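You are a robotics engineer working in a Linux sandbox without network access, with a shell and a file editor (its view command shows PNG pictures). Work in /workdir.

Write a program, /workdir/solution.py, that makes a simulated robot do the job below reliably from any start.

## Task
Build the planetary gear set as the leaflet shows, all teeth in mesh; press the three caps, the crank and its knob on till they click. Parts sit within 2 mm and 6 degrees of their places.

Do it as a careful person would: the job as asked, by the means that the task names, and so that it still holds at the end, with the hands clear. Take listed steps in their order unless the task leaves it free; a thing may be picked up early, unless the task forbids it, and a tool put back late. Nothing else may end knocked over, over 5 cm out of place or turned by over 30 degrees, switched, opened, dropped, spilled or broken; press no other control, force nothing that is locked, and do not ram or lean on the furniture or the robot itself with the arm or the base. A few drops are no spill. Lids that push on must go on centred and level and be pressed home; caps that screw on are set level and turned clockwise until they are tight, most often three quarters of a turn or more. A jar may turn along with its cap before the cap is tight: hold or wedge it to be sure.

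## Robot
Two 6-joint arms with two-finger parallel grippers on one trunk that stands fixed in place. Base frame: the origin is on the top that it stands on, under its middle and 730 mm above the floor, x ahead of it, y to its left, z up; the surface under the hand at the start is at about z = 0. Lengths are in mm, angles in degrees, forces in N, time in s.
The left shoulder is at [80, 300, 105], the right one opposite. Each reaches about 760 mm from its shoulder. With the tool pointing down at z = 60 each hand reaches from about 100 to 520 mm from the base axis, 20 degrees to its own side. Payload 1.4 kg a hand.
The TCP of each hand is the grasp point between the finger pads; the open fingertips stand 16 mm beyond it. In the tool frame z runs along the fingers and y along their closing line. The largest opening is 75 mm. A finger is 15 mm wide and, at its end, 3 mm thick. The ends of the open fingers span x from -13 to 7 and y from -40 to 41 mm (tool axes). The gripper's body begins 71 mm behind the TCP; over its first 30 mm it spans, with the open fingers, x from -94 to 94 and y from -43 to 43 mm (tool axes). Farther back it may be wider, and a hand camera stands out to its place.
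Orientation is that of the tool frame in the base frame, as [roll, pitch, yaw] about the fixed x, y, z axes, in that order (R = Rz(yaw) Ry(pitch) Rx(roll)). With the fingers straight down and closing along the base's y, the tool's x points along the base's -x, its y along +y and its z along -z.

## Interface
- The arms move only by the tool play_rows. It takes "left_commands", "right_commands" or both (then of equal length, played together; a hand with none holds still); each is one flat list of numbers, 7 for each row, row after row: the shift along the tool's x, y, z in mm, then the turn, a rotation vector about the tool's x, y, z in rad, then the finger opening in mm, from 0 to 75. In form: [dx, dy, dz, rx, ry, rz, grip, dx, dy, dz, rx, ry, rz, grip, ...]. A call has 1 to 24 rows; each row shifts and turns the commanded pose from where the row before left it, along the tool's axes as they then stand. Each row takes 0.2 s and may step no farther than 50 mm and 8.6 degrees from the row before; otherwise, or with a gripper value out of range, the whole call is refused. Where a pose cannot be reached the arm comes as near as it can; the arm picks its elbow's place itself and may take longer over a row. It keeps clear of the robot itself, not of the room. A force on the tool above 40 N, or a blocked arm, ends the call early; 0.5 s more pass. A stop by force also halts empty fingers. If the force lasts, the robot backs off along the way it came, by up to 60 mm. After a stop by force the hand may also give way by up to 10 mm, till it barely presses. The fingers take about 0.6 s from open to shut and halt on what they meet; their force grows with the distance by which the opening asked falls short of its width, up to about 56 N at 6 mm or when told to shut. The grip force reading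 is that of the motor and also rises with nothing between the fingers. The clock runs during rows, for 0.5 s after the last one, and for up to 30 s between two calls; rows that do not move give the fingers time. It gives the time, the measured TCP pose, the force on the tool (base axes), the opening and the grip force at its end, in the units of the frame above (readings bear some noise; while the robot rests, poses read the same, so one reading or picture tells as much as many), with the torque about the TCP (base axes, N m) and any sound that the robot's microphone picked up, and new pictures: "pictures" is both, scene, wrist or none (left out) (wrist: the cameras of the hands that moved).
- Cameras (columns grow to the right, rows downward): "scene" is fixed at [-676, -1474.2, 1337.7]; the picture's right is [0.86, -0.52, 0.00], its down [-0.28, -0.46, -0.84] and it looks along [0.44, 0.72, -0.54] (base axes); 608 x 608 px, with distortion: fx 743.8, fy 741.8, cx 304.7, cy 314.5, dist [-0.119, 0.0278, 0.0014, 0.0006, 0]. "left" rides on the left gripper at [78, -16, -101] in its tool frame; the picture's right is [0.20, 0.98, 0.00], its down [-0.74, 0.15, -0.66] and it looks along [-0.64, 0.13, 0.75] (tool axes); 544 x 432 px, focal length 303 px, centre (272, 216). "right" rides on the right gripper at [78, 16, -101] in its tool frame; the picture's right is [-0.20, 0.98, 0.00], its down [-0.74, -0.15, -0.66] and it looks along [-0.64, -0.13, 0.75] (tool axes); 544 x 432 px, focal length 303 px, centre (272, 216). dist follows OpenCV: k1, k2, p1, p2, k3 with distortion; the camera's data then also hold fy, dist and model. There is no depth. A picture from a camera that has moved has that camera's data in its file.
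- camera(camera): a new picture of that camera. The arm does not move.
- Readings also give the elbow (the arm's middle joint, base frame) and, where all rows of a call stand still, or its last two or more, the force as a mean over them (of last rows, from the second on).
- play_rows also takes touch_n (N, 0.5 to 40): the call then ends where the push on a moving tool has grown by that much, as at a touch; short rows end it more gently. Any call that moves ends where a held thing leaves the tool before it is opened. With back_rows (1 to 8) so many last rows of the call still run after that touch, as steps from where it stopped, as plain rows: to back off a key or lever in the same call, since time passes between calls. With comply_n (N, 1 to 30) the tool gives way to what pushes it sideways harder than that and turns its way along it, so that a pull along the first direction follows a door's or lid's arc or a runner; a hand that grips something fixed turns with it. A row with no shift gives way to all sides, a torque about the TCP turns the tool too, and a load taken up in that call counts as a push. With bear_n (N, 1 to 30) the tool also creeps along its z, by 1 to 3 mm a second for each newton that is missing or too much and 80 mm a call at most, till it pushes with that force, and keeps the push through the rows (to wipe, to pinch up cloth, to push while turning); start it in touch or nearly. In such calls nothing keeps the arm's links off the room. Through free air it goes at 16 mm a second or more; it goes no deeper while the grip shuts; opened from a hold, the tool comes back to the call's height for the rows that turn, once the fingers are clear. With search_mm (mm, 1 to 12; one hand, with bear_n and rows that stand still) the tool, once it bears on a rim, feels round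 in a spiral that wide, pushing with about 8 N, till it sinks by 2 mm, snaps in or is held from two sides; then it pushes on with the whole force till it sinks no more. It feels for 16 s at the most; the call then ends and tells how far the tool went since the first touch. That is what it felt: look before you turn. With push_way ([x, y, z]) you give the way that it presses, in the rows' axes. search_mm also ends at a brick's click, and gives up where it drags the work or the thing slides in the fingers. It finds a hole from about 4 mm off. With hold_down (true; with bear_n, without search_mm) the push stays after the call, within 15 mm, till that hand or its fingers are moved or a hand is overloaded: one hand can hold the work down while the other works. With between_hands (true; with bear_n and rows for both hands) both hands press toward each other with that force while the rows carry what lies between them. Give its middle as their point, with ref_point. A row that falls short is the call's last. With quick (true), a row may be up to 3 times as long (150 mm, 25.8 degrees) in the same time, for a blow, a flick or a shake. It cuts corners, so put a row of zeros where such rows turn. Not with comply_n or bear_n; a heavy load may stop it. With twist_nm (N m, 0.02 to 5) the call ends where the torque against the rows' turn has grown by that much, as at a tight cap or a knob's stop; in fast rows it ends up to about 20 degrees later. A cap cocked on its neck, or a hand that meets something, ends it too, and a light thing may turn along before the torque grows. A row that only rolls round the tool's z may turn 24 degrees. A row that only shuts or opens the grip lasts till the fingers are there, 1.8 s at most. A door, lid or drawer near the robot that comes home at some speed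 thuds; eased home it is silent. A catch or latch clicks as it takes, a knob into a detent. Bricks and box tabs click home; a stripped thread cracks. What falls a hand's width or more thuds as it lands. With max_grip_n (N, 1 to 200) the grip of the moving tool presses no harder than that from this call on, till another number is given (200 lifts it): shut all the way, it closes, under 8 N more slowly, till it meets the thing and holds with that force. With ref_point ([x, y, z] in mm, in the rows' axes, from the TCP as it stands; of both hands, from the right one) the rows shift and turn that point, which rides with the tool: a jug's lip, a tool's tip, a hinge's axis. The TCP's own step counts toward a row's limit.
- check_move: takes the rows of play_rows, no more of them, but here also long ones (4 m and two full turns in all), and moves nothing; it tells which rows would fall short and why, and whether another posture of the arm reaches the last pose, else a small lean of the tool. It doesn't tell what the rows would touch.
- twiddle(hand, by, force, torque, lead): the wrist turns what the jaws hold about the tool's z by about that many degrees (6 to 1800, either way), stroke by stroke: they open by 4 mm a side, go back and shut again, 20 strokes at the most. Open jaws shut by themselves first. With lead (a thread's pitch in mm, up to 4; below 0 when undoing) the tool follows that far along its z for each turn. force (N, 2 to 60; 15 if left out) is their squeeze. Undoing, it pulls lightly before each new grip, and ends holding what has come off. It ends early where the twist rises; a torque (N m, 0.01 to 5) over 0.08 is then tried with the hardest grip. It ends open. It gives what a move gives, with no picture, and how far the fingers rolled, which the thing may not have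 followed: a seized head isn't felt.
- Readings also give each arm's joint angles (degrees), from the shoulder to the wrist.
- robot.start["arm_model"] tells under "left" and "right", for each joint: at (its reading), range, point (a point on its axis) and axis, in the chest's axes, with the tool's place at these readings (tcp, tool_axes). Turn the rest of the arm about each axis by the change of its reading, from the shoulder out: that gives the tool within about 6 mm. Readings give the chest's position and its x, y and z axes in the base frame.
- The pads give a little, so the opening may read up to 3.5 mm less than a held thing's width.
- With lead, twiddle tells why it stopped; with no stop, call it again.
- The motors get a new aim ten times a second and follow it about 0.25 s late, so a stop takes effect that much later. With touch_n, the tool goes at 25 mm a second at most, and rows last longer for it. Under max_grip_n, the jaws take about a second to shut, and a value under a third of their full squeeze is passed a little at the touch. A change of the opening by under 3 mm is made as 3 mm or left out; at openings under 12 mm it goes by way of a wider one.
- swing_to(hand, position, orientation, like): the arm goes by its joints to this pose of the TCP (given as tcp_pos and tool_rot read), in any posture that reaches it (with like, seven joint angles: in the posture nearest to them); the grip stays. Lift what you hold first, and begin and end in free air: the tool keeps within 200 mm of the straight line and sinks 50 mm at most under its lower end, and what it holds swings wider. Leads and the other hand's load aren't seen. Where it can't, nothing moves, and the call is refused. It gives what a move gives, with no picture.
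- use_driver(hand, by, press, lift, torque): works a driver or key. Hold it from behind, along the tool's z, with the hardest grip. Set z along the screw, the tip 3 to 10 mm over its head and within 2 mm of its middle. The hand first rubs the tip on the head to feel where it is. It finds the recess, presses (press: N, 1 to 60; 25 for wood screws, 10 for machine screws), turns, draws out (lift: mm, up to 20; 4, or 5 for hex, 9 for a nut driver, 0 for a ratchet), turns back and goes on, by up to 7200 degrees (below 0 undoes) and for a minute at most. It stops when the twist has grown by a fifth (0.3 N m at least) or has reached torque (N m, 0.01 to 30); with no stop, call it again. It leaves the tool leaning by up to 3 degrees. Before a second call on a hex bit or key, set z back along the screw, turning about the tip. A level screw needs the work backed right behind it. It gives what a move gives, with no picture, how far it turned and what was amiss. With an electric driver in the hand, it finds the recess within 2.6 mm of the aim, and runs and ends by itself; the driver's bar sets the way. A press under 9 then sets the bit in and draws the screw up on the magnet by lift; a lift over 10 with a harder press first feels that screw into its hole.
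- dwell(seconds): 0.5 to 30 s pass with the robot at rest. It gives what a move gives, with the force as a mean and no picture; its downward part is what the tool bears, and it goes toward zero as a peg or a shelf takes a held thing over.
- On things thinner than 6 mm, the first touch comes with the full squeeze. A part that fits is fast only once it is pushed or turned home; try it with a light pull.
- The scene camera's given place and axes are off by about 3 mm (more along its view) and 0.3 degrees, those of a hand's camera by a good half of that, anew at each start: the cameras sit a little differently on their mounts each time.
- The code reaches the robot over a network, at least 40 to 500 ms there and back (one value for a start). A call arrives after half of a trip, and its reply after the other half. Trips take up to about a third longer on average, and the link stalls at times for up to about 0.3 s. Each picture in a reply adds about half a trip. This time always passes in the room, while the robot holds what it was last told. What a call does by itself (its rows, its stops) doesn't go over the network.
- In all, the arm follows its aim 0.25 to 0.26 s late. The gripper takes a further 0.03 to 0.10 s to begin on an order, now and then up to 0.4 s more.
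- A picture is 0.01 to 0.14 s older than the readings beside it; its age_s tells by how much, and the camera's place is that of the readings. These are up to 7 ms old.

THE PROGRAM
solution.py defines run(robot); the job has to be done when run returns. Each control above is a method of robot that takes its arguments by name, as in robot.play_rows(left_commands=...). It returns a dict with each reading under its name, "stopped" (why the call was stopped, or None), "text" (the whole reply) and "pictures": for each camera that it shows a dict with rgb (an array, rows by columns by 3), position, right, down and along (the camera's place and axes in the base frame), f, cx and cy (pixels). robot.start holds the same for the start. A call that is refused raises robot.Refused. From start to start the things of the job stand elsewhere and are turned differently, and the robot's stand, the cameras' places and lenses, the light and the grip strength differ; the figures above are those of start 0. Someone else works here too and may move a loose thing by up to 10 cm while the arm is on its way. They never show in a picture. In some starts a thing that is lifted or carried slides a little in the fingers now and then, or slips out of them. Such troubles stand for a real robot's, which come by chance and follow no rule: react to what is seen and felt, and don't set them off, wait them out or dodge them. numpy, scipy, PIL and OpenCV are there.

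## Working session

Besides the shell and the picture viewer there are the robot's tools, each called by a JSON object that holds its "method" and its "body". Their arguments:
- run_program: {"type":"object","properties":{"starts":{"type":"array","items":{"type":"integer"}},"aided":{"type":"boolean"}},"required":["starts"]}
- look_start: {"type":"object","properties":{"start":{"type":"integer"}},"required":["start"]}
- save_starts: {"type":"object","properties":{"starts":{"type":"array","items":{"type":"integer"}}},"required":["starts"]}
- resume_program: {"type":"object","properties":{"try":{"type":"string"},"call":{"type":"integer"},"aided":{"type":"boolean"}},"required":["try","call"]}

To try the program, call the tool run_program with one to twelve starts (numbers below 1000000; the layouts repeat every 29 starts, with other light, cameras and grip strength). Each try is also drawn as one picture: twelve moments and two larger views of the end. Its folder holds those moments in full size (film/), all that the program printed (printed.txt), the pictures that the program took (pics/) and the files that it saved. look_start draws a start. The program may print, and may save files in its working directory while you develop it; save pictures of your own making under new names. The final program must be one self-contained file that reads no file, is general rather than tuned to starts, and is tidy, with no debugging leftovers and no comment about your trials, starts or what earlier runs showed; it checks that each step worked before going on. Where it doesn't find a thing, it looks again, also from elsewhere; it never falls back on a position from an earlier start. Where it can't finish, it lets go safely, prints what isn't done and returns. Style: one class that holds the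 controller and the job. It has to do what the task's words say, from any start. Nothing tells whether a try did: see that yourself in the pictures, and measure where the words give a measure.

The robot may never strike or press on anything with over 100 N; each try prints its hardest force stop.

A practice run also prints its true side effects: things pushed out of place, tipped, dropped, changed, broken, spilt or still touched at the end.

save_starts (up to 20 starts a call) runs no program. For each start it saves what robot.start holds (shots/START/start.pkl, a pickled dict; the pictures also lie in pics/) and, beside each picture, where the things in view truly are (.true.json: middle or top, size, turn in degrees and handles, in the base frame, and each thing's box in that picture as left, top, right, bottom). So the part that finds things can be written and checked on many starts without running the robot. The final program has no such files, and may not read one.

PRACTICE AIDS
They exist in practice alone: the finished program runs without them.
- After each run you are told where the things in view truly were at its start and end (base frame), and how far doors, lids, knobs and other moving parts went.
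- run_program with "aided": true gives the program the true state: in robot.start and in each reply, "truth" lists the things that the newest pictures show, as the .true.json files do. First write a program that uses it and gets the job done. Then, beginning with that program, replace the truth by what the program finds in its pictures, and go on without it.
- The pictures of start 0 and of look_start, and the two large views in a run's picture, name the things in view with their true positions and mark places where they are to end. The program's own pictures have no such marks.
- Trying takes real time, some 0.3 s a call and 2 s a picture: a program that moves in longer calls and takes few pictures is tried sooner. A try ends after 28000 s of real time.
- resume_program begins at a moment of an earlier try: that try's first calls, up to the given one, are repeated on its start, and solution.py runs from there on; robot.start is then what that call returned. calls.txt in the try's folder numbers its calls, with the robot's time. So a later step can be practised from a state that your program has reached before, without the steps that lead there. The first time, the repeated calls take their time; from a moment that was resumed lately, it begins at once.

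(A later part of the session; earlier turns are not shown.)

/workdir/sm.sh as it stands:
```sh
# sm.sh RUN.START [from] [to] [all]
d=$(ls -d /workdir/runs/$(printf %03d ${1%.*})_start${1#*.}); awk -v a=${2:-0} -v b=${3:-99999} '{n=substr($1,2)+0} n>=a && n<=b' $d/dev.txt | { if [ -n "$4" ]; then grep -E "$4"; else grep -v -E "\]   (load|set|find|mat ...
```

{"method": "run_program", "body": {"starts": [82,83,85,87,88,89,90,91]}}

```text
start 82: the program ran to its end; ended at 921 s after 641 calls; force stops 0; side effects: none; picture: runs/041_start82/film.png
truly, at the start (base frame, mm): gear base middle [416.0, -50.0, 18.0], turned 158.0 degrees; ring gear middle [421.0, 189.0, 6.0], turned -95.0 degrees; planet gear middle [362.0, -177.0, 6.0], turned 178.0 degrees; planet gear middle [376.0, 83.0, 6.0], turned 14.0 degrees; planet gear middle [482.0, -259.0, 6.0], turned -22.0 degrees; sun gear middle [199.0, -178.0, 21.0], turned -157.0 degrees; planet carrier middle [306.0, 120.0, 4.0], turned -94.0 degrees; pin cap middle [231.0, 186.0, 6.0], turned -103.0 degrees; pin cap middle [216.0, -240.0, 6.0], turned 55.0 degrees; pin cap middle [301.0, -181.0, 6.0], turned 108.0 degrees; crank arm middle [378.0, -280.0, 9.0], turned -85.0 degrees; crank knob middle [214.0, 110.0, 7.0], turned -59.0 degrees; vise head middle [390.0, -355.0, 23.0], turned -98.0 degrees; square stem middle [485.0, -380.0, 60.0], turned -90.0 degrees; rotary crank middle [317.0, -369.0, 12.0], turned -80.0 degrees; brass sleeve middle [400.0, -425.0, 18.0], turned -82.0 degrees
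truly, at the end (base frame, mm): gear base middle [418.0, -51.0, 18.0], turned 158.0 degrees; ring gear middle [418.0, -51.0, 15.0], turned 19.0 degrees; planet gear middle [399.0, -27.0, 15.0], turned -123.0 degrees; planet gear middle [407.0, -79.0, 15.0], turned 116.0 degrees; planet gear middle [447.0, -47.0, 15.0], turned -35.0 degrees; sun gear middle [418.0, -51.0, 30.0], turned 97.0 degrees; planet carrier middle [415.0, -57.0, 25.0], turned 158.0 degrees; pin cap middle [447.0, -47.0, 36.0], turned -130.0 degrees; pin cap middle [406.0, -79.0, 36.0], turned -75.0 degrees; pin cap middle [399.0, -27.0, 36.0], turned -172.0 degrees; crank arm middle [420.0, -69.0, 52.0], turned -83.0 degrees; crank knob middle [422.0, -89.0, 63.0], turned -130.0 degrees; knurled nut middle [320.0, -450.0, 7.0], turned 90.0 degrees; rotary crank middle [317.0, -369.0, 12.0], turned -80.0 degrees; brass sleeve middle [400.0, -425.0, 18.0], turned -82.0 degrees; vise head middle [390.0, -355.0, 23.0], turned -98.0 degrees
The gear set is built.

start 83: the program ran to its end; ended at 1146 s after 781 calls; force stops 0; side effects: none; picture: runs/041_start83/film.png
truly, at the start (base frame, mm): gear base middle [389.0, 21.0, 18.0], turned 0.0 degrees; ring gear middle [406.0, 187.0, 6.0], turned -167.0 degrees; planet gear middle [437.0, -267.0, 6.0], turned 19.0 degrees; planet gear middle [253.0, 2.0, 6.0], turned 169.0 degrees; planet gear middle [175.0, -214.0, 6.0], turned 41.0 degrees; sun gear middle [280.0, -158.0, 21.0], turned -41.0 degrees; planet carrier middle [159.0, 32.0, 4.0], turned 103.0 degrees; pin cap middle [367.0, -239.0, 6.0], turned -59.0 degrees; pin cap middle [235.0, 195.0, 6.0], turned -177.0 degrees; pin cap middle [196.0, 166.0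, 6.0], turned 173.0 degrees; crank arm middle [436.0, -155.0, 9.0], turned 169.0 degrees; crank knob middle [296.0, -266.0, 7.0], turned 20.0 degrees; square stem middle [435.0, -380.0, 60.0], turned -90.0 degrees; vise head middle [340.0, -355.0, 23.0], turned -98.0 degrees; brass sleeve middle [350.0, -425.0, 18.0], turned -82.0 degrees; rotary crank middle [267.0, -369.0, 12.0], turned -80.0 degrees
truly, at the end (base frame, mm): gear base middle [390.0, 20.0, 18.0], turned 0.0 degrees; ring gear middle [390.0, 20.0, 15.0], turned -138.0 degrees; planet gear middle [389.0, 50.0, 15.0], turned 169.0 degrees; planet gear middle [364.0, 4.0, 15.0], turned -43.0 degrees; planet gear middle [416.0, 5.0, 15.0], turned 49.0 degrees; sun gear middle [390.0, 19.0, 30.0], turned 90.0 degrees; planet carrier middle [390.0, 27.0, 25.0], turned 1.0 degrees; pin cap middle [416.0, 5.0, 36.0], turned 66.0 degrees; pin cap middle [364.0, 4.0, 36.0], turned 54.0 degrees; pin cap middle [390.0, 50.0, 36.0], turned 30.0 degrees; crank arm middle [408.0, 19.0, 52.0], turned 0.0 degrees; crank knob middle [428.0, 19.0, 63.0], turned -61.0 degrees; knurled nut middle [270.0, -450.0, 7.0], turned 90.0 degrees; rotary crank middle [267.0, -369.0, 12.0], turned -80.0 degrees; brass sleeve middle [350.0, -425.0, 18.0], turned -82.0 degrees; vise head middle [340.0, -355.0, 23.0], turned -98.0 degrees
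The gear set is built.

start 85: the program ran to its end; ended at 1068 s after 685 calls; force stops 0; side effects: none; picture: runs/041_start85/film.png
truly, at the start (base frame, mm): gear base middle [400.0, 147.0, 18.0], turned -178.0 degrees; ring gear middle [367.0, 353.0, 6.0], turned -112.0 degrees; planet gear middle [391.0, 26.0, 6.0], turned -156.0 degrees; planet gear middle [275.0, 25.0, 6.0], turned -96.0 degrees; planet gear middle [447.0, -74.0, 6.0], turned -9.0 degrees; sun gear middle [504.0, 83.0, 21.0], turned -85.0 degrees; planet carrier middle [249.0, 216.0, 4.0], turned 110.0 degrees; pin cap middle [144.0, 24.0, 6.0], turned 24.0 degrees; pin cap middle [510.0, 180.0, 6.0], turned 151.0 degrees; pin cap middle [339.0, -165.0, 6.0], turned -59.0 degrees; crank arm middle [197.0, 68.0, 9.0], turned -2.0 degrees; crank knob middle [213.0, -46.0, 7.0], turned 42.0 degrees; brass sleeve middle [400.0, -275.0, 18.0], turned -82.0 degrees; vise head middle [390.0, -205.0, 23.0], turned -98.0 degrees; rotary crank middle [317.0, -219.0, 12.0], turned -80.0 degrees; vise pedestal middle [420.0, -420.0, 16.0], turned -90.0 degrees
truly, at the end (base frame, mm): gear base middle [400.0, 148.0, 18.0], turned -178.0 degrees; ring gear middle [400.0, 149.0, 15.0], turned 33.0 degrees; planet gear middle [402.0, 118.0, 15.0], turned 50.0 degrees; planet gear middle [426.0, 164.0, 15.0], turned -129.0 degrees; planet gear middle [374.0, 162.0, 15.0], turned -11.0 degrees; sun gear middle [400.0, 148.0, 30.0], turned 151.0 degrees; planet carrier middle [406.0, 152.0, 25.0], turned -59.0 degrees; pin cap middle [426.0, 164.0, 36.0], turned -168.0 degrees; pin cap middle [401.0, 118.0, 36.0], turned 132.0 degrees; pin cap middle [374.0, 163.0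, 36.0], turned -23.0 degrees; crank arm middle [409.0, 164.0, 52.0], turned 61.0 degrees; crank knob middle [419.0, 181.0, 63.0], turned 118.0 degrees; jaw shaft middle [305.0, -430.0, 24.0], turned 90.0 degrees; bobbin rest middle [322.0, -618.0, 23.0], turned -93.0 degrees; vise pedestal middle [420.0, -420.0, 16.0], turned -90.0 degrees; brass sleeve middle [400.0, -275.0, 18.0], turned -82.0 degrees
The gear set is built.

start 87: the program ran to its end; ended at 899 s after 606 calls; force stops 0; side effects: none; picture: runs/041_start87/film.png
truly, at the start (base frame, mm): gear base middle [166.0, 110.0, 18.0], turned -43.0 degrees; ring gear middle [448.0, 400.0, 6.0], turned 81.0 degrees; planet gear middle [404.0, 248.0, 6.0], turned -71.0 degrees; planet gear middle [329.0, -91.0, 6.0], turned -19.0 degrees; planet gear middle [464.0, 277.0, 6.0], turned -161.0 degrees; sun gear middle [507.0, -82.0, 21.0], turned 120.0 degrees; planet carrier middle [257.0, 332.0, 4.0], turned -72.0 degrees; pin cap middle [231.0, 245.0, 6.0], turned -162.0 degrees; pin cap middle [430.0, 191.0, 6.0], turned -122.0 degrees; pin cap middle [351.0, 293.0, 6.0], turned -155.0 degrees; crank arm middle [399.0, -36.0, 9.0], turned 104.0 degrees; crank knob middle [382.0, 175.0, 7.0], turned -12.0 degrees; brass sleeve middle [400.0, -275.0, 18.0], turned -82.0 degrees; vise head middle [390.0, -205.0, 23.0], turned -98.0 degrees; rotary crank middle [317.0, -219.0, 12.0], turned -80.0 degrees; vise pedestal middle [420.0, -420.0, 16.0], turned -90.0 degrees
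truly, at the end (base frame, mm): gear base middle [166.0, 111.0, 18.0], turned -43.0 degrees; ring gear middle [166.0, 111.0, 15.0], turned 179.0 degrees; planet gear middle [186.0, 133.0, 15.0], turned -85.0 degrees; planet gear middle [136.0, 117.0, 15.0], turned 96.0 degrees; planet gear middle [175.0, 82.0, 15.0], turned 157.0 degrees; sun gear middle [165.0, 111.0, 30.0], turned -14.0 degrees; planet carrier middle [171.0, 116.0, 25.0], turned -44.0 degrees; pin cap middle [175.0, 82.0, 36.0], turned -128.0 degrees; pin cap middle [136.0, 117.0, 36.0], turned -154.0 degrees; pin cap middle [186.0, 133.0, 36.0], turned 38.0 degrees; crank arm middle [170.0, 128.0, 52.0], turned 76.0 degrees; crank knob middle [174.0, 148.0, 63.0], turned 68.0 degrees; jaw shaft middle [305.0, -430.0, 24.0], turned 90.0 degrees; knurled nut middle [320.0, -300.0, 7.0], turned 90.0 degrees; vise pedestal middle [420.0, -420.0, 16.0], turned -90.0 degrees; bobbin rest middle [322.0, -618.0, 23.0], turned -93.0 degrees
Setback: the set was out of view.
The gear set is built.

start 88: the program ran to its end; ended at 991 s after 638 calls; force stops 0; side effects: none; picture: runs/041_start88/film.png
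truly, at the start (base frame, mm): gear base middle [360.0, 40.0, 18.0], turned -90.0 degrees; ring gear middle [332.0, 255.0, 6.0], turned -102.0 degrees; planet gear middle [328.0, -229.0, 6.0], turned 12.0 degrees; planet gear middle [340.0, 139.0, 6.0], turned 7.0 degrees; planet gear middle [188.0, 4.0, 6.0], turned -13.0 degrees; sun gear middle [307.0, -119.0, 21.0], turned -71.0 degrees; planet carrier middle [131.0, 134.0, 4.0], turned 128.0 degrees; pin cap middle [257.0, 89.0, 6.0], turned 140.0 degrees; pin cap middle [231.0, 198.0, 6.0], turned -76.0 degrees; pin cap middle [263.0, -266.0, 6.0], turned -4.0 degrees; crank arm middle [245.0, -165.0, 9.0], turned -93.0 degrees; crank knob middle [245.0, 46.0, 7.0], turned -134.0 degrees; square stem middle [435.0, -330.0, 60.0], turned -90.0 degrees; vise head middle [340.0, -305.0, 23.0], turned -98.0 degrees; brass sleeve middle [350.0, -375.0, 18.0], turned -82.0 degrees; rotary crank middle [267.0, -319.0, 12.0], turned -80.0 degrees
truly, at the end (base frame, mm): gear base middle [361.0, 41.0, 18.0], turned -88.0 degrees; ring gear middle [361.0, 41.0, 15.0], turned -57.0 degrees; planet gear middle [345.0, 67.0, 15.0], turned 49.0 degrees; planet gear middle [391.0, 42.0, 15.0], turned -70.0 degrees; planet gear middle [347.0, 14.0, 15.0], turned 169.0 degrees; sun gear middle [361.0, 41.0, 30.0], turned 152.0 degrees; planet carrier middle [358.0, 34.0, 25.0], turned 152.0 degrees; pin cap middle [346.0, 67.0, 36.0], turned -168.0 degrees; pin cap middle [347.0, 15.0, 36.0], turned 104.0 degrees; pin cap middle [391.0, 42.0, 36.0], turned -110.0 degrees; crank arm middle [345.0, 50.0, 52.0], turned 152.0 degrees; crank knob middle [328.0, 59.0, 63.0], turned 87.0 degrees; knurled nut middle [270.0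, -400.0, 7.0], turned 90.0 degrees; jaw shaft middle [255.0, -530.0, 24.0], turned 90.0 degrees; brass sleeve middle [350.0, -375.0, 18.0], turned -82.0 degrees; rotary crank middle [267.0, -319.0, 12.0], turned -80.0 degrees
The gear set is built.

start 89: the program ran to its end; ended at 788 s after 536 calls; force stops 0; side effects: none; picture: runs/041_start89/film.png
truly, at the start (base frame, mm): gear base middle [347.0, 20.0, 18.0], turned -78.0 degrees; ring gear middle [286.0, 312.0, 6.0], turned 173.0 degrees; planet gear middle [242.0, -140.0, 6.0], turned 16.0 degrees; planet gear middle [198.0, -224.0, 6.0], turned 141.0 degrees; planet gear middle [466.0, -20.0, 6.0], turned 94.0 degrees; sun gear middle [217.0, -26.0, 21.0], turned -22.0 degrees; planet carrier middle [128.0, 89.0, 4.0], turned -49.0 degrees; pin cap middle [392.0, 188.0, 6.0], turned -83.0 degrees; pin cap middle [374.0, -168.0, 6.0], turned -97.0 degrees; pin cap middle [447.0, -265.0, 6.0], turned 141.0 degrees; crank arm middle [217.0, 76.0, 9.0], turned 88.0 degrees; crank knob middle [373.0, -257.0, 7.0], turned -93.0 degrees; square stem middle [435.0, -330.0, 60.0], turned -90.0 degrees; vise head middle [340.0, -305.0, 23.0], turned -98.0 degrees; brass sleeve middle [350.0, -375.0, 18.0], turned -82.0 degrees; rotary crank middle [267.0, -319.0, 12.0], turned -80.0 degrees
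truly, at the end (base frame, mm): gear base middle [328.0, 250.0, 18.0], turned -89.0 degrees; ring gear middle [329.0, 250.0, 15.0], turned -8.0 degrees; planet gear middle [313.0, 276.0, 15.0], turned -72.0 degrees; planet gear middle [358.0, 251.0, 15.0], turned 48.0 degrees; planet gear middle [314.0, 224.0, 15.0], turned 23.0 degrees; sun gear middle [328.0, 251.0, 30.0], turned 177.0 degrees; planet carrier middle [210.0, -57.0, 4.0], turned -74.0 degrees; pin cap middle [392.0, 188.0, 6.0], turned -83.0 degrees; pin cap middle [374.0, -168.0, 6.0], turned -97.0 degrees; pin cap middle [447.0, -265.0, 6.0], turned 141.0 degrees; crank arm middle [217.0, 76.0, 9.0], turned 88.0 degrees; crank knob middle [373.0, -257.0, 7.0], turned -93.0 degrees; knurled nut middle [270.0, -400.0, 7.0], turned 90.0 degrees; jaw shaft middle [255.0, -530.0, 24.0], turned 90.0 degrees; brass sleeve middle [350.0, -375.0, 18.0], turned -82.0 degrees; rotary crank middle [267.0, -319.0, 12.0], turned -80.0 degrees
Setback: something is in the way of the left hand.
Setback: something is in the way of the left hand.
Setback: something is in the way of the left hand.
Setback: something is in the way of the left hand.
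Setback: something is in the way of the left hand.
Setback: something is in the way of the left hand.
Setback: something is in the way of the left hand.
Setback: something is in the way of the left hand.
Setback: something is in the way of the left hand.
Setback: something is in the way of the left hand.
Setback: something is in the way of the left hand.
Setback: the planet carrier cannot be fitted as it is held.
Setback: something is in the way of the left hand.
Setback: the planet carrier cannot be fitted as it is held.
Setback: the set is not to be seen.
Not done: planet carrier, pin cap, pin cap, pin cap, crank, crank knob.

start 90: the program ran to its end; ended at 1015 s after 741 calls; force stops 0; side effects: none; picture: runs/041_start90/film.png
truly, at the start (base frame, mm): gear base middle [401.0, 70.0, 18.0], turned -81.0 degrees; ring gear middle [433.0, 229.0, 6.0], turned -87.0 degrees; planet gear middle [333.0, -41.0, 6.0], turned -138.0 degrees; planet gear middle [398.0, -196.0, 6.0], turned 162.0 degrees; planet gear middle [335.0, -111.0, 6.0], turned -157.0 degrees; sun gear middle [185.0, -93.0, 21.0], turned 114.0 degrees; planet carrier middle [418.0, -69.0, 4.0], turned 126.0 degrees; pin cap middle [295.0, -214.0, 6.0], turned -144.0 degrees; pin cap middle [476.0, -154.0, 6.0], turned -86.0 degrees; pin cap middle [390.0, -142.0, 6.0], turned 164.0 degrees; crank arm middle [258.0, -121.0, 9.0], turned 113.0 degrees; crank knob middle [277.0, 123.0, 7.0], turned 152.0 degrees; vise head middle [390.0, -305.0, 23.0], turned -98.0 degrees; square stem middle [485.0, -330.0, 60.0], turned -90.0 degrees; brass sleeve middle [400.0, -375.0, 18.0], turned -82.0 degrees; rotary crank middle [317.0, -319.0, 12.0], turned -80.0 degrees
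truly, at the end (base frame, mm): gear base middle [402.0, 73.0, 18.0], turned -80.0 degrees; ring gear middle [402.0, 73.0, 15.0], turned 161.0 degrees; planet gear middle [432.0, 79.0, 15.0], turned 177.0 degrees; planet gear middle [382.0, 96.0, 15.0], turned -95.0 degrees; planet gear middle [392.0, 45.0, 15.0], turned -124.0 degrees; sun gear middle [402.0, 73.0, 30.0], turned -168.0 degrees; planet carrier middle [399.0, 67.0, 25.0], turned 160.0 degrees; pin cap middle [431.0, 78.0, 36.0], turned 86.0 degrees; pin cap middle [383.0, 96.0, 36.0], turned -40.0 degrees; pin cap middle [392.0, 45.0, 36.0], turned -57.0 degrees; crank arm middle [405.0, 55.0, 52.0], turned -80.0 degrees; crank knob middle [408.0, 36.0, 63.0], turned -167.0 degrees; knurled nut middle [320.0, -400.0, 7.0], turned 90.0 degrees; jaw shaft middle [305.0, -530.0, 24.0], turned 90.0 degrees; rotary crank middle [317.0, -319.0, 12.0], turned -80.0 degrees; brass sleeve middle [400.0, -375.0, 18.0], turned -82.0 degrees
The gear set is built.

start 91: the program ran to its end; ended at 975 s after 611 calls; force stops 0; side effects: none; picture: runs/041_start91/film.png
truly, at the start (base frame, mm): gear base middle [398.0, 31.0, 18.0], turned -86.0 degrees; ring gear middle [426.0, 194.0, 6.0], turned -173.0 degrees; planet gear middle [187.0, 105.0, 6.0], turned 34.0 degrees; planet gear middle [110.0, -22.0, 6.0], turned 169.0 degrees; planet gear middle [548.0, -210.0, 6.0], turned 17.0 degrees; sun gear middle [281.0, -255.0, 21.0], turned -162.0 degrees; planet carrier middle [541.0, 325.0, 4.0], turned -23.0 degrees; pin cap middle [514.0, -69.0, 6.0], turned -117.0 degrees; pin cap middle [280.0, 37.0, 6.0], turned 134.0 degrees; pin cap middle [218.0, -22.0, 6.0],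 turned 146.0 degrees; crank arm middle [299.0, -135.0, 9.0], turned 124.0 degrees; vise head middle [390.0, -305.0, 23.0], turned -98.0 degrees; square stem middle [485.0, -330.0, 60.0], turned -90.0 degrees; brass sleeve middle [400.0, -375.0, 18.0], turned -82.0 degrees; rotary crank middle [317.0, -319.0, 12.0], turned -80.0 degrees; knurled nut middle [320.0, -400.0, 7.0], turned 90.0 degrees
truly, at the end (base frame, mm): gear base middle [395.0, 32.0, 18.0], turned -85.0 degrees; ring gear middle [395.0, 31.0, 15.0], turned -123.0 degrees; planet gear middle [383.0, 4.0, 15.0], turned -158.0 degrees; planet gear middle [378.0, 56.0, 15.0], turned 55.0 degrees; planet gear middle [425.0, 34.0, 15.0], turned -38.0 degrees; sun gear middle [396.0, 32.0, 30.0], turned -26.0 degrees; planet carrier middle [402.0, 32.0, 25.0], turned -86.0 degrees; pin cap middle [425.0, 34.0, 36.0], turned -101.0 degrees; pin cap middle [383.0, 4.0, 36.0], turned 132.0 degrees; pin cap middle [378.0, 56.0, 36.0], turned -127.0 degrees; crank arm middle [380.0, 40.0, 52.0], turned 154.0 degrees; crank knob middle [362.0, 48.0, 63.0], turned 121.0 degrees; knurled nut middle [320.0, -400.0, 7.0], turned 90.0 degrees; jaw shaft middle [305.0, -530.0, 24.0], turned 90.0 degrees; rotary crank middle [317.0, -319.0, 12.0], turned -80.0 degrees; brass sleeve middle [400.0, -375.0, 18.0], turned -82.0 degrees
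The gear set is built.
```

```bash
cd /workdir && W=190 sh sm.sh 41.89 290 400 . | grep -v "  mat " | head -50
```

```text
[291 426]   set (344.3,17.8,0.6 h11.1 t0.1) 0.86/136 0.90/394 0.82/99 0.96/67 0.80/127 0.80/117 [-170.0, -75.3, -74.7, -44.2, -89.9] 
[291 426] SEAT sun -0.3 False
[291 426] PLAN carrier (121.7,84.6 h39.7) left (126,57,17 yaw-80 pitch-0) 
[294 434]   find (121.6,84.1 h39.8) True  
[300 439]   find (121.5,84.0 h39.8) True  
[303 442]   find* (121.7,84.1 h39.8) True 
[307 447]   load [ -0.56   0.63   9.62  -0.42 -13.57  -1.65] 0.55/151 SLID 
[311 457]   load [ 0.    0.03  0.02 -0.07 -0.03 -0.05] 0.52/143  
[317] >> Setback: something is in the way of the left hand.
[322 478]   load [ 1.26 -0.06  0.24 -0.06 -0.73  0.65] 0.56/151  
[330] >> Setback: something is in the way of the left hand.
[333 492]   load [ 0.09 -0.11 -0.18  0.15  0.68  0.85] 0.58/155  
[351] >> Setback: something is in the way of the left hand.
[354 515]   load [ 2.49 -0.39 -5.51 -0.39  1.24  0.49] 0.82/223 SLID 
[361] >> Setback: something is in the way of the left hand.
[364 527]   load [ 0.02 -0.07 -0.09 -0.32 -0.34 -0.14] 0.87/236  
[370] >> Setback: something is in the way of the left hand.
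[374 541]   load [-0.01  0.01 -0.23  0.06  0.68 -0.03] 0.86/229  
[381] >> Setback: something is in the way of the left hand.
[385 559]   load [-0.03 -0.05  0.04 -0.11  0.23 -0.07] 0.93/248  
```

View /workdir/runs/041_start89/film.png

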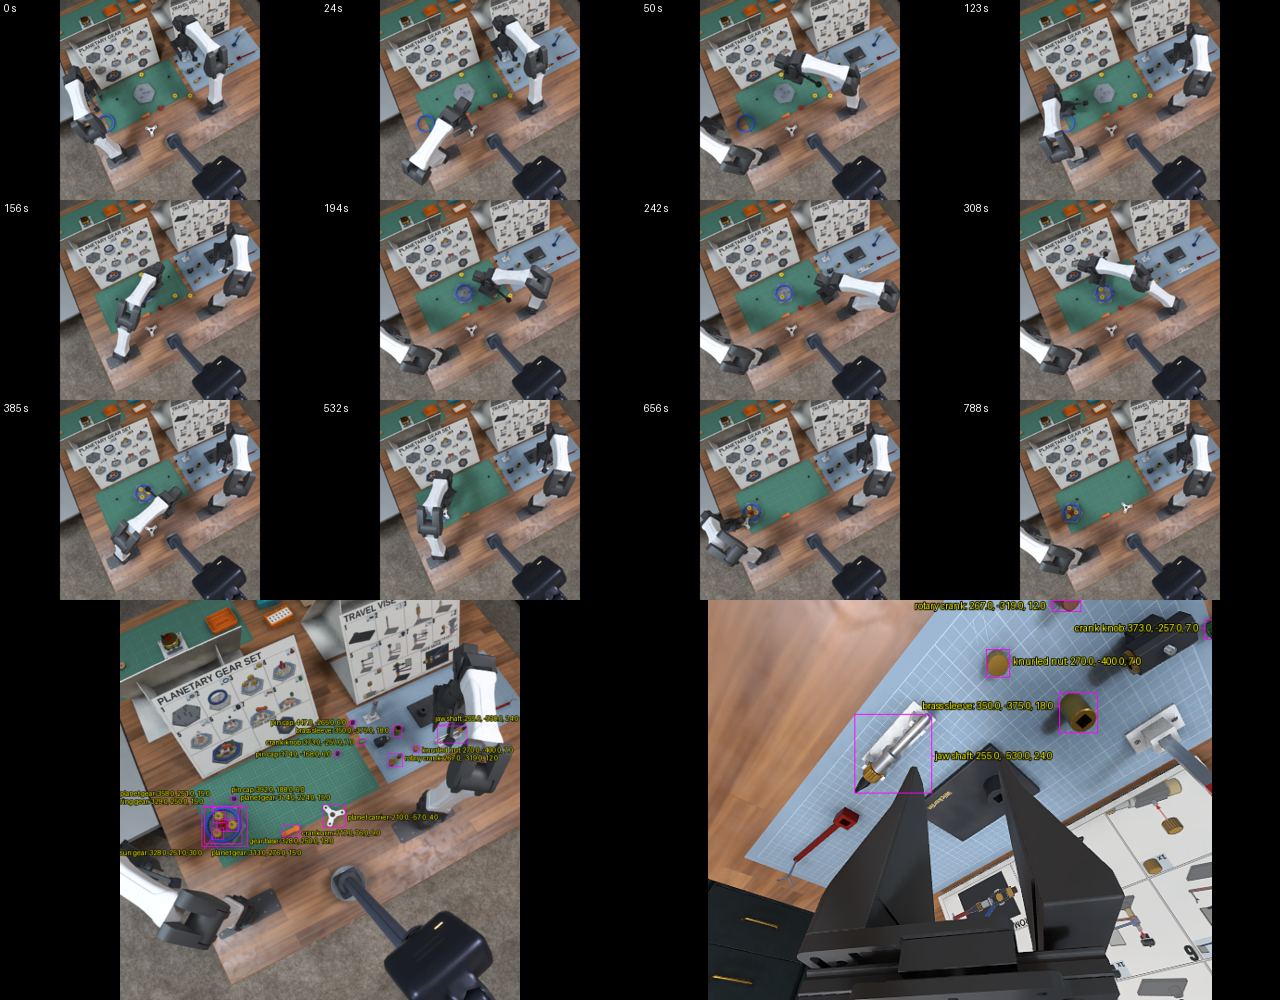

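```bash
cd /workdir && ls && wc -l src/*.py && sh sm.sh 41.89 290 540 . | head -120
```

```text
__pycache__
c0.py
c1.py
c2.py
c3.py
c_vis_old.py
cal.pkl
cal1.txt
clean.py
col.py
cov.py
cov2.py
cp1.py
cp2.py
cp3.py
dbg.py
dev.py
e1.py
e10.py
e2.py
e3.py
e4.py
e5.py
e6.py
e7.py
e8.py
e9.py
ed.py
ex.py
f1.py
f2.py
f3.py
f4.py
f5.py
fd1.py
gfit.py
grid.py
j1.py
k0.py
k1.py
k10.py
k11.py
k12.py
k13.py
k14.py
k2.py
k3.py
k4.py
k5.py
k6.py
k7.py
k8.py
k9.py
kn1.py
lag.py
lag2.py
lastlook.py
lay.py
lg.py
lib0.py
lib1.py
lint.py
mem.txt
mk.sh
mont.py
off.py
p1.py
p2.py
p3.py
p4.py
p5.py
pic.py
pics
pl1.py
pr1.py
q1.py
q2.py
q3.py
q4.py
q5.py
q6.py
q7.py
rect.py
rs.sh
runs
sh.py
shots
sm.sh
solution.py
src
src_023
src_029
src_033
src_036
src_037
src_038
st1.py
st2.py
st3.py
st4.py
start0
stop7.py
sv.py
sv1.txt
sv2.txt
t1.py
t2.py
tab.py
tr.py
trk0.py
v
w0.txt
w1.txt
w2.txt
wrap.py
x1.py
x2.py
x_drop.py
x_k.py
x_peck.py
x_press.py
x_res.py
   150 src/a_geo.py
   177 src/b_parts.py
   405 src/c_vis.py
    84 src/d_arm.py
   328 src/e_job.py
   350 src/f_see.py
   489 src/g_do.py
  1983 total
[291 426]   mat [ 0.3   0.02 -0.04  0.02]
[291 426]   set (344.3,17.8,0.6 h11.1 t0.1) 0.86/136 0.90/394 0.82/99 0.96/67 0.80/127 0.80/117 [-170.0, -75.3, -74.7, -44.2, -89.9] 
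[291 426] SEAT sun -0.3 False
[291 426] PLAN carrier (121.7,84.6 h39.7) left (126,57,17 yaw-80 pitch-0) 
[294 434]   mat [-0.05 -0.05 -0.1  -0.12]
[294 434]   find (121.6,84.1 h39.8) True  
[300 439]   mat None
[300 439]   find (121.5,84.0 h39.8) True  
[303 442]   mat None
[303 442]   find* (121.7,84.1 h39.8) True 
[307 447]   load [ -0.56   0.63   9.62  -0.42 -13.57  -1.65] 0.55/151 SLID 
[307 447]   mat [ 0.37 -0.09  0.25  0.02]
[311 457]   load [ 0.    0.03  0.02 -0.07 -0.03 -0.05] 0.52/143  
[311 457]   mat [ 0.29 -0.15  0.25  0.18]
[317] >> Setback: something is in the way of the left hand.
[322 478]   load [ 1.26 -0.06  0.24 -0.06 -0.73  0.65] 0.56/151  
[322 478]   mat [-0.02  0.39 -0.38 -0.09]
[330] >> Setback: something is in the way of the left hand.
[333 492]   load [ 0.09 -0.11 -0.18  0.15  0.68  0.85] 0.58/155  
[333 492]   mat [0.64 0.42 0.11 0.2 ]
[351] >> Setback: something is in the way of the left hand.
[354 515]   load [ 2.49 -0.39 -5.51 -0.39  1.24  0.49] 0.82/223 SLID 
[354 515]   mat [0.2  0.01 0.08 0.24]
[361] >> Setback: something is in the way of the left hand.
[364 527]   load [ 0.02 -0.07 -0.09 -0.32 -0.34 -0.14] 0.87/236  
[364 527]   mat [0.08 0.16 0.1  0.01]
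[370] >> Setback: something is in the way of the left hand.
[374 541]   load [-0.01  0.01 -0.23  0.06  0.68 -0.03] 0.86/229  
[374 541]   mat None
[381] >> Setback: something is in the way of the left hand.
[385 559]   load [-0.03 -0.05  0.04 -0.11  0.23 -0.07] 0.93/248  
[385 559]   mat [ 0.12  0.22 -0.01 -0.05]
[410] >> Setback: something is in the way of the left hand.
[413 587]   load [ 0. -0. -0.  0.  0.  0.] 0.14/38  
[413 587]   mat [-1.3  -0.32 -0.33  0.08]
[419] >> Setback: something is in the way of the left hand.
[422 600]   load [ 0. -0. -0.  0.  0.  0.] 0.15/40  
[422 600]   mat None
[428] >> Setback: something is in the way of the left hand.
[433 622]   load [ 0. -0. -0.  0.  0.  0.] 0.12/32  
[433 622]   mat [-0.33  0.21 -0.05  0.09]
[439] >> Setback: something is in the way of the left hand.
[443 638]   load [ 0. -0. -0.  0.  0.  0.] 0.04/10  
[443 638]   mat [ 0.09 -0.15  0.05  0.06]
[448] >> Setback: something is in the way of the left hand.
[451 650]   load [ 0. -0. -0.  0.  0.  0.] 0.08/23  
[451 650]   mat None
[458] >> Setback: the carrier cannot be fitted as it is held.
[458 659] PLAN carrier (279.8,299.5 h-164.9) left (296,283,17 yaw-45 pitch-0) 
[462 666]   mat [ 0.12  0.02 -0.15  0.02]
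[462 666]   find (280.2,299.8 h-162.6) True UNSEEN 
[470] >> Setback: something is in the way of the left hand.
[470 675] PLAN carrier (280.2,299.8 h-162.6) left (286,327,17 yaw77 pitch-0) 
[473 681]   mat None
[473 681]   find (279.2,301.7 h-162.2) True UNSEEN 
[479 687]   mat None
[479 687]   find (279.1,301.3 h-161.6) True UNSEEN 
[485 692]   mat None
[485 692]   find* (279.1,301.3 h-161.6) True 
[489 697]   load [-0. -0.  0.  0.  0.  0.] 0.10/22  
[489 697]   mat None
[493 710]   load [-0. -0.  0.  0.  0.  0.] 0.10/22  
[493 710]   mat [ 0.48  0.08  0.24 -0.21]
[499] >> Setback: the carrier cannot be fitted as it is held.
[499 718] PLAN carrier (200.3,-59.2 h15.0) left (222,-53,17 yaw15 pitch-0) 
[502 725]   mat [ 0.51 -0.2  -0.02  0.05]
[502 725]   find (201.2,-60.6 h17.7) True  
[508 730]   mat [ 0.17 -0.13  0.03  0.06]
[508 730]   find (201.1,-60.3 h17.7) True  
[513 736]   mat [-0.01 -0.13 -0.09  0.05]
[513 736]   find* (201.3,-60.5 h17.7) True 
[517 740]   load [-0.22  0.08 -0.03 -0.01 -0.52 -0.27] 0.80/164  
[517 740]   mat [ 0.11 -0.11  0.01  0.04]
[521 751]   load [ 0.03 -0.05 -0.1  -0.16 -0.05  0.01] 0.96/196  
[521 751]   mat [-0.07  0.12  0.09  0.07]
[521 751]   set (345.3,16.8,0.1 h11.9 t0.1) None [-170.6, -75.3, -74.7, -44.0, -90.5] 
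[523 763] OVERSEE left (356,27,95 yaw45 pitch-10)
[525 764]   load [0.06 0.03 0.03 0.07 0.26 0.09] 0.96/195  
[525 764]   mat [ 0.03 -0.15 -0.08  0.16]
[525 764]   set (345.3,16.8,0.1 h11.9 t0.1) None [-170.6, -75.3, -74.7, -44.0, -90.5] 
[525] >> Setback: the set is not to be seen.
[528 771]   load [-0.05 -0.01 -0.03  0.1  -0.26  0.04] 0.82/167  
[528 771]   mat [-0.01 -0.05 -0.03 -0.1 ]
[536] >> Not done: carrier, pin cap, pin cap, pin cap, crank, crank knob.
[536 788] END
```

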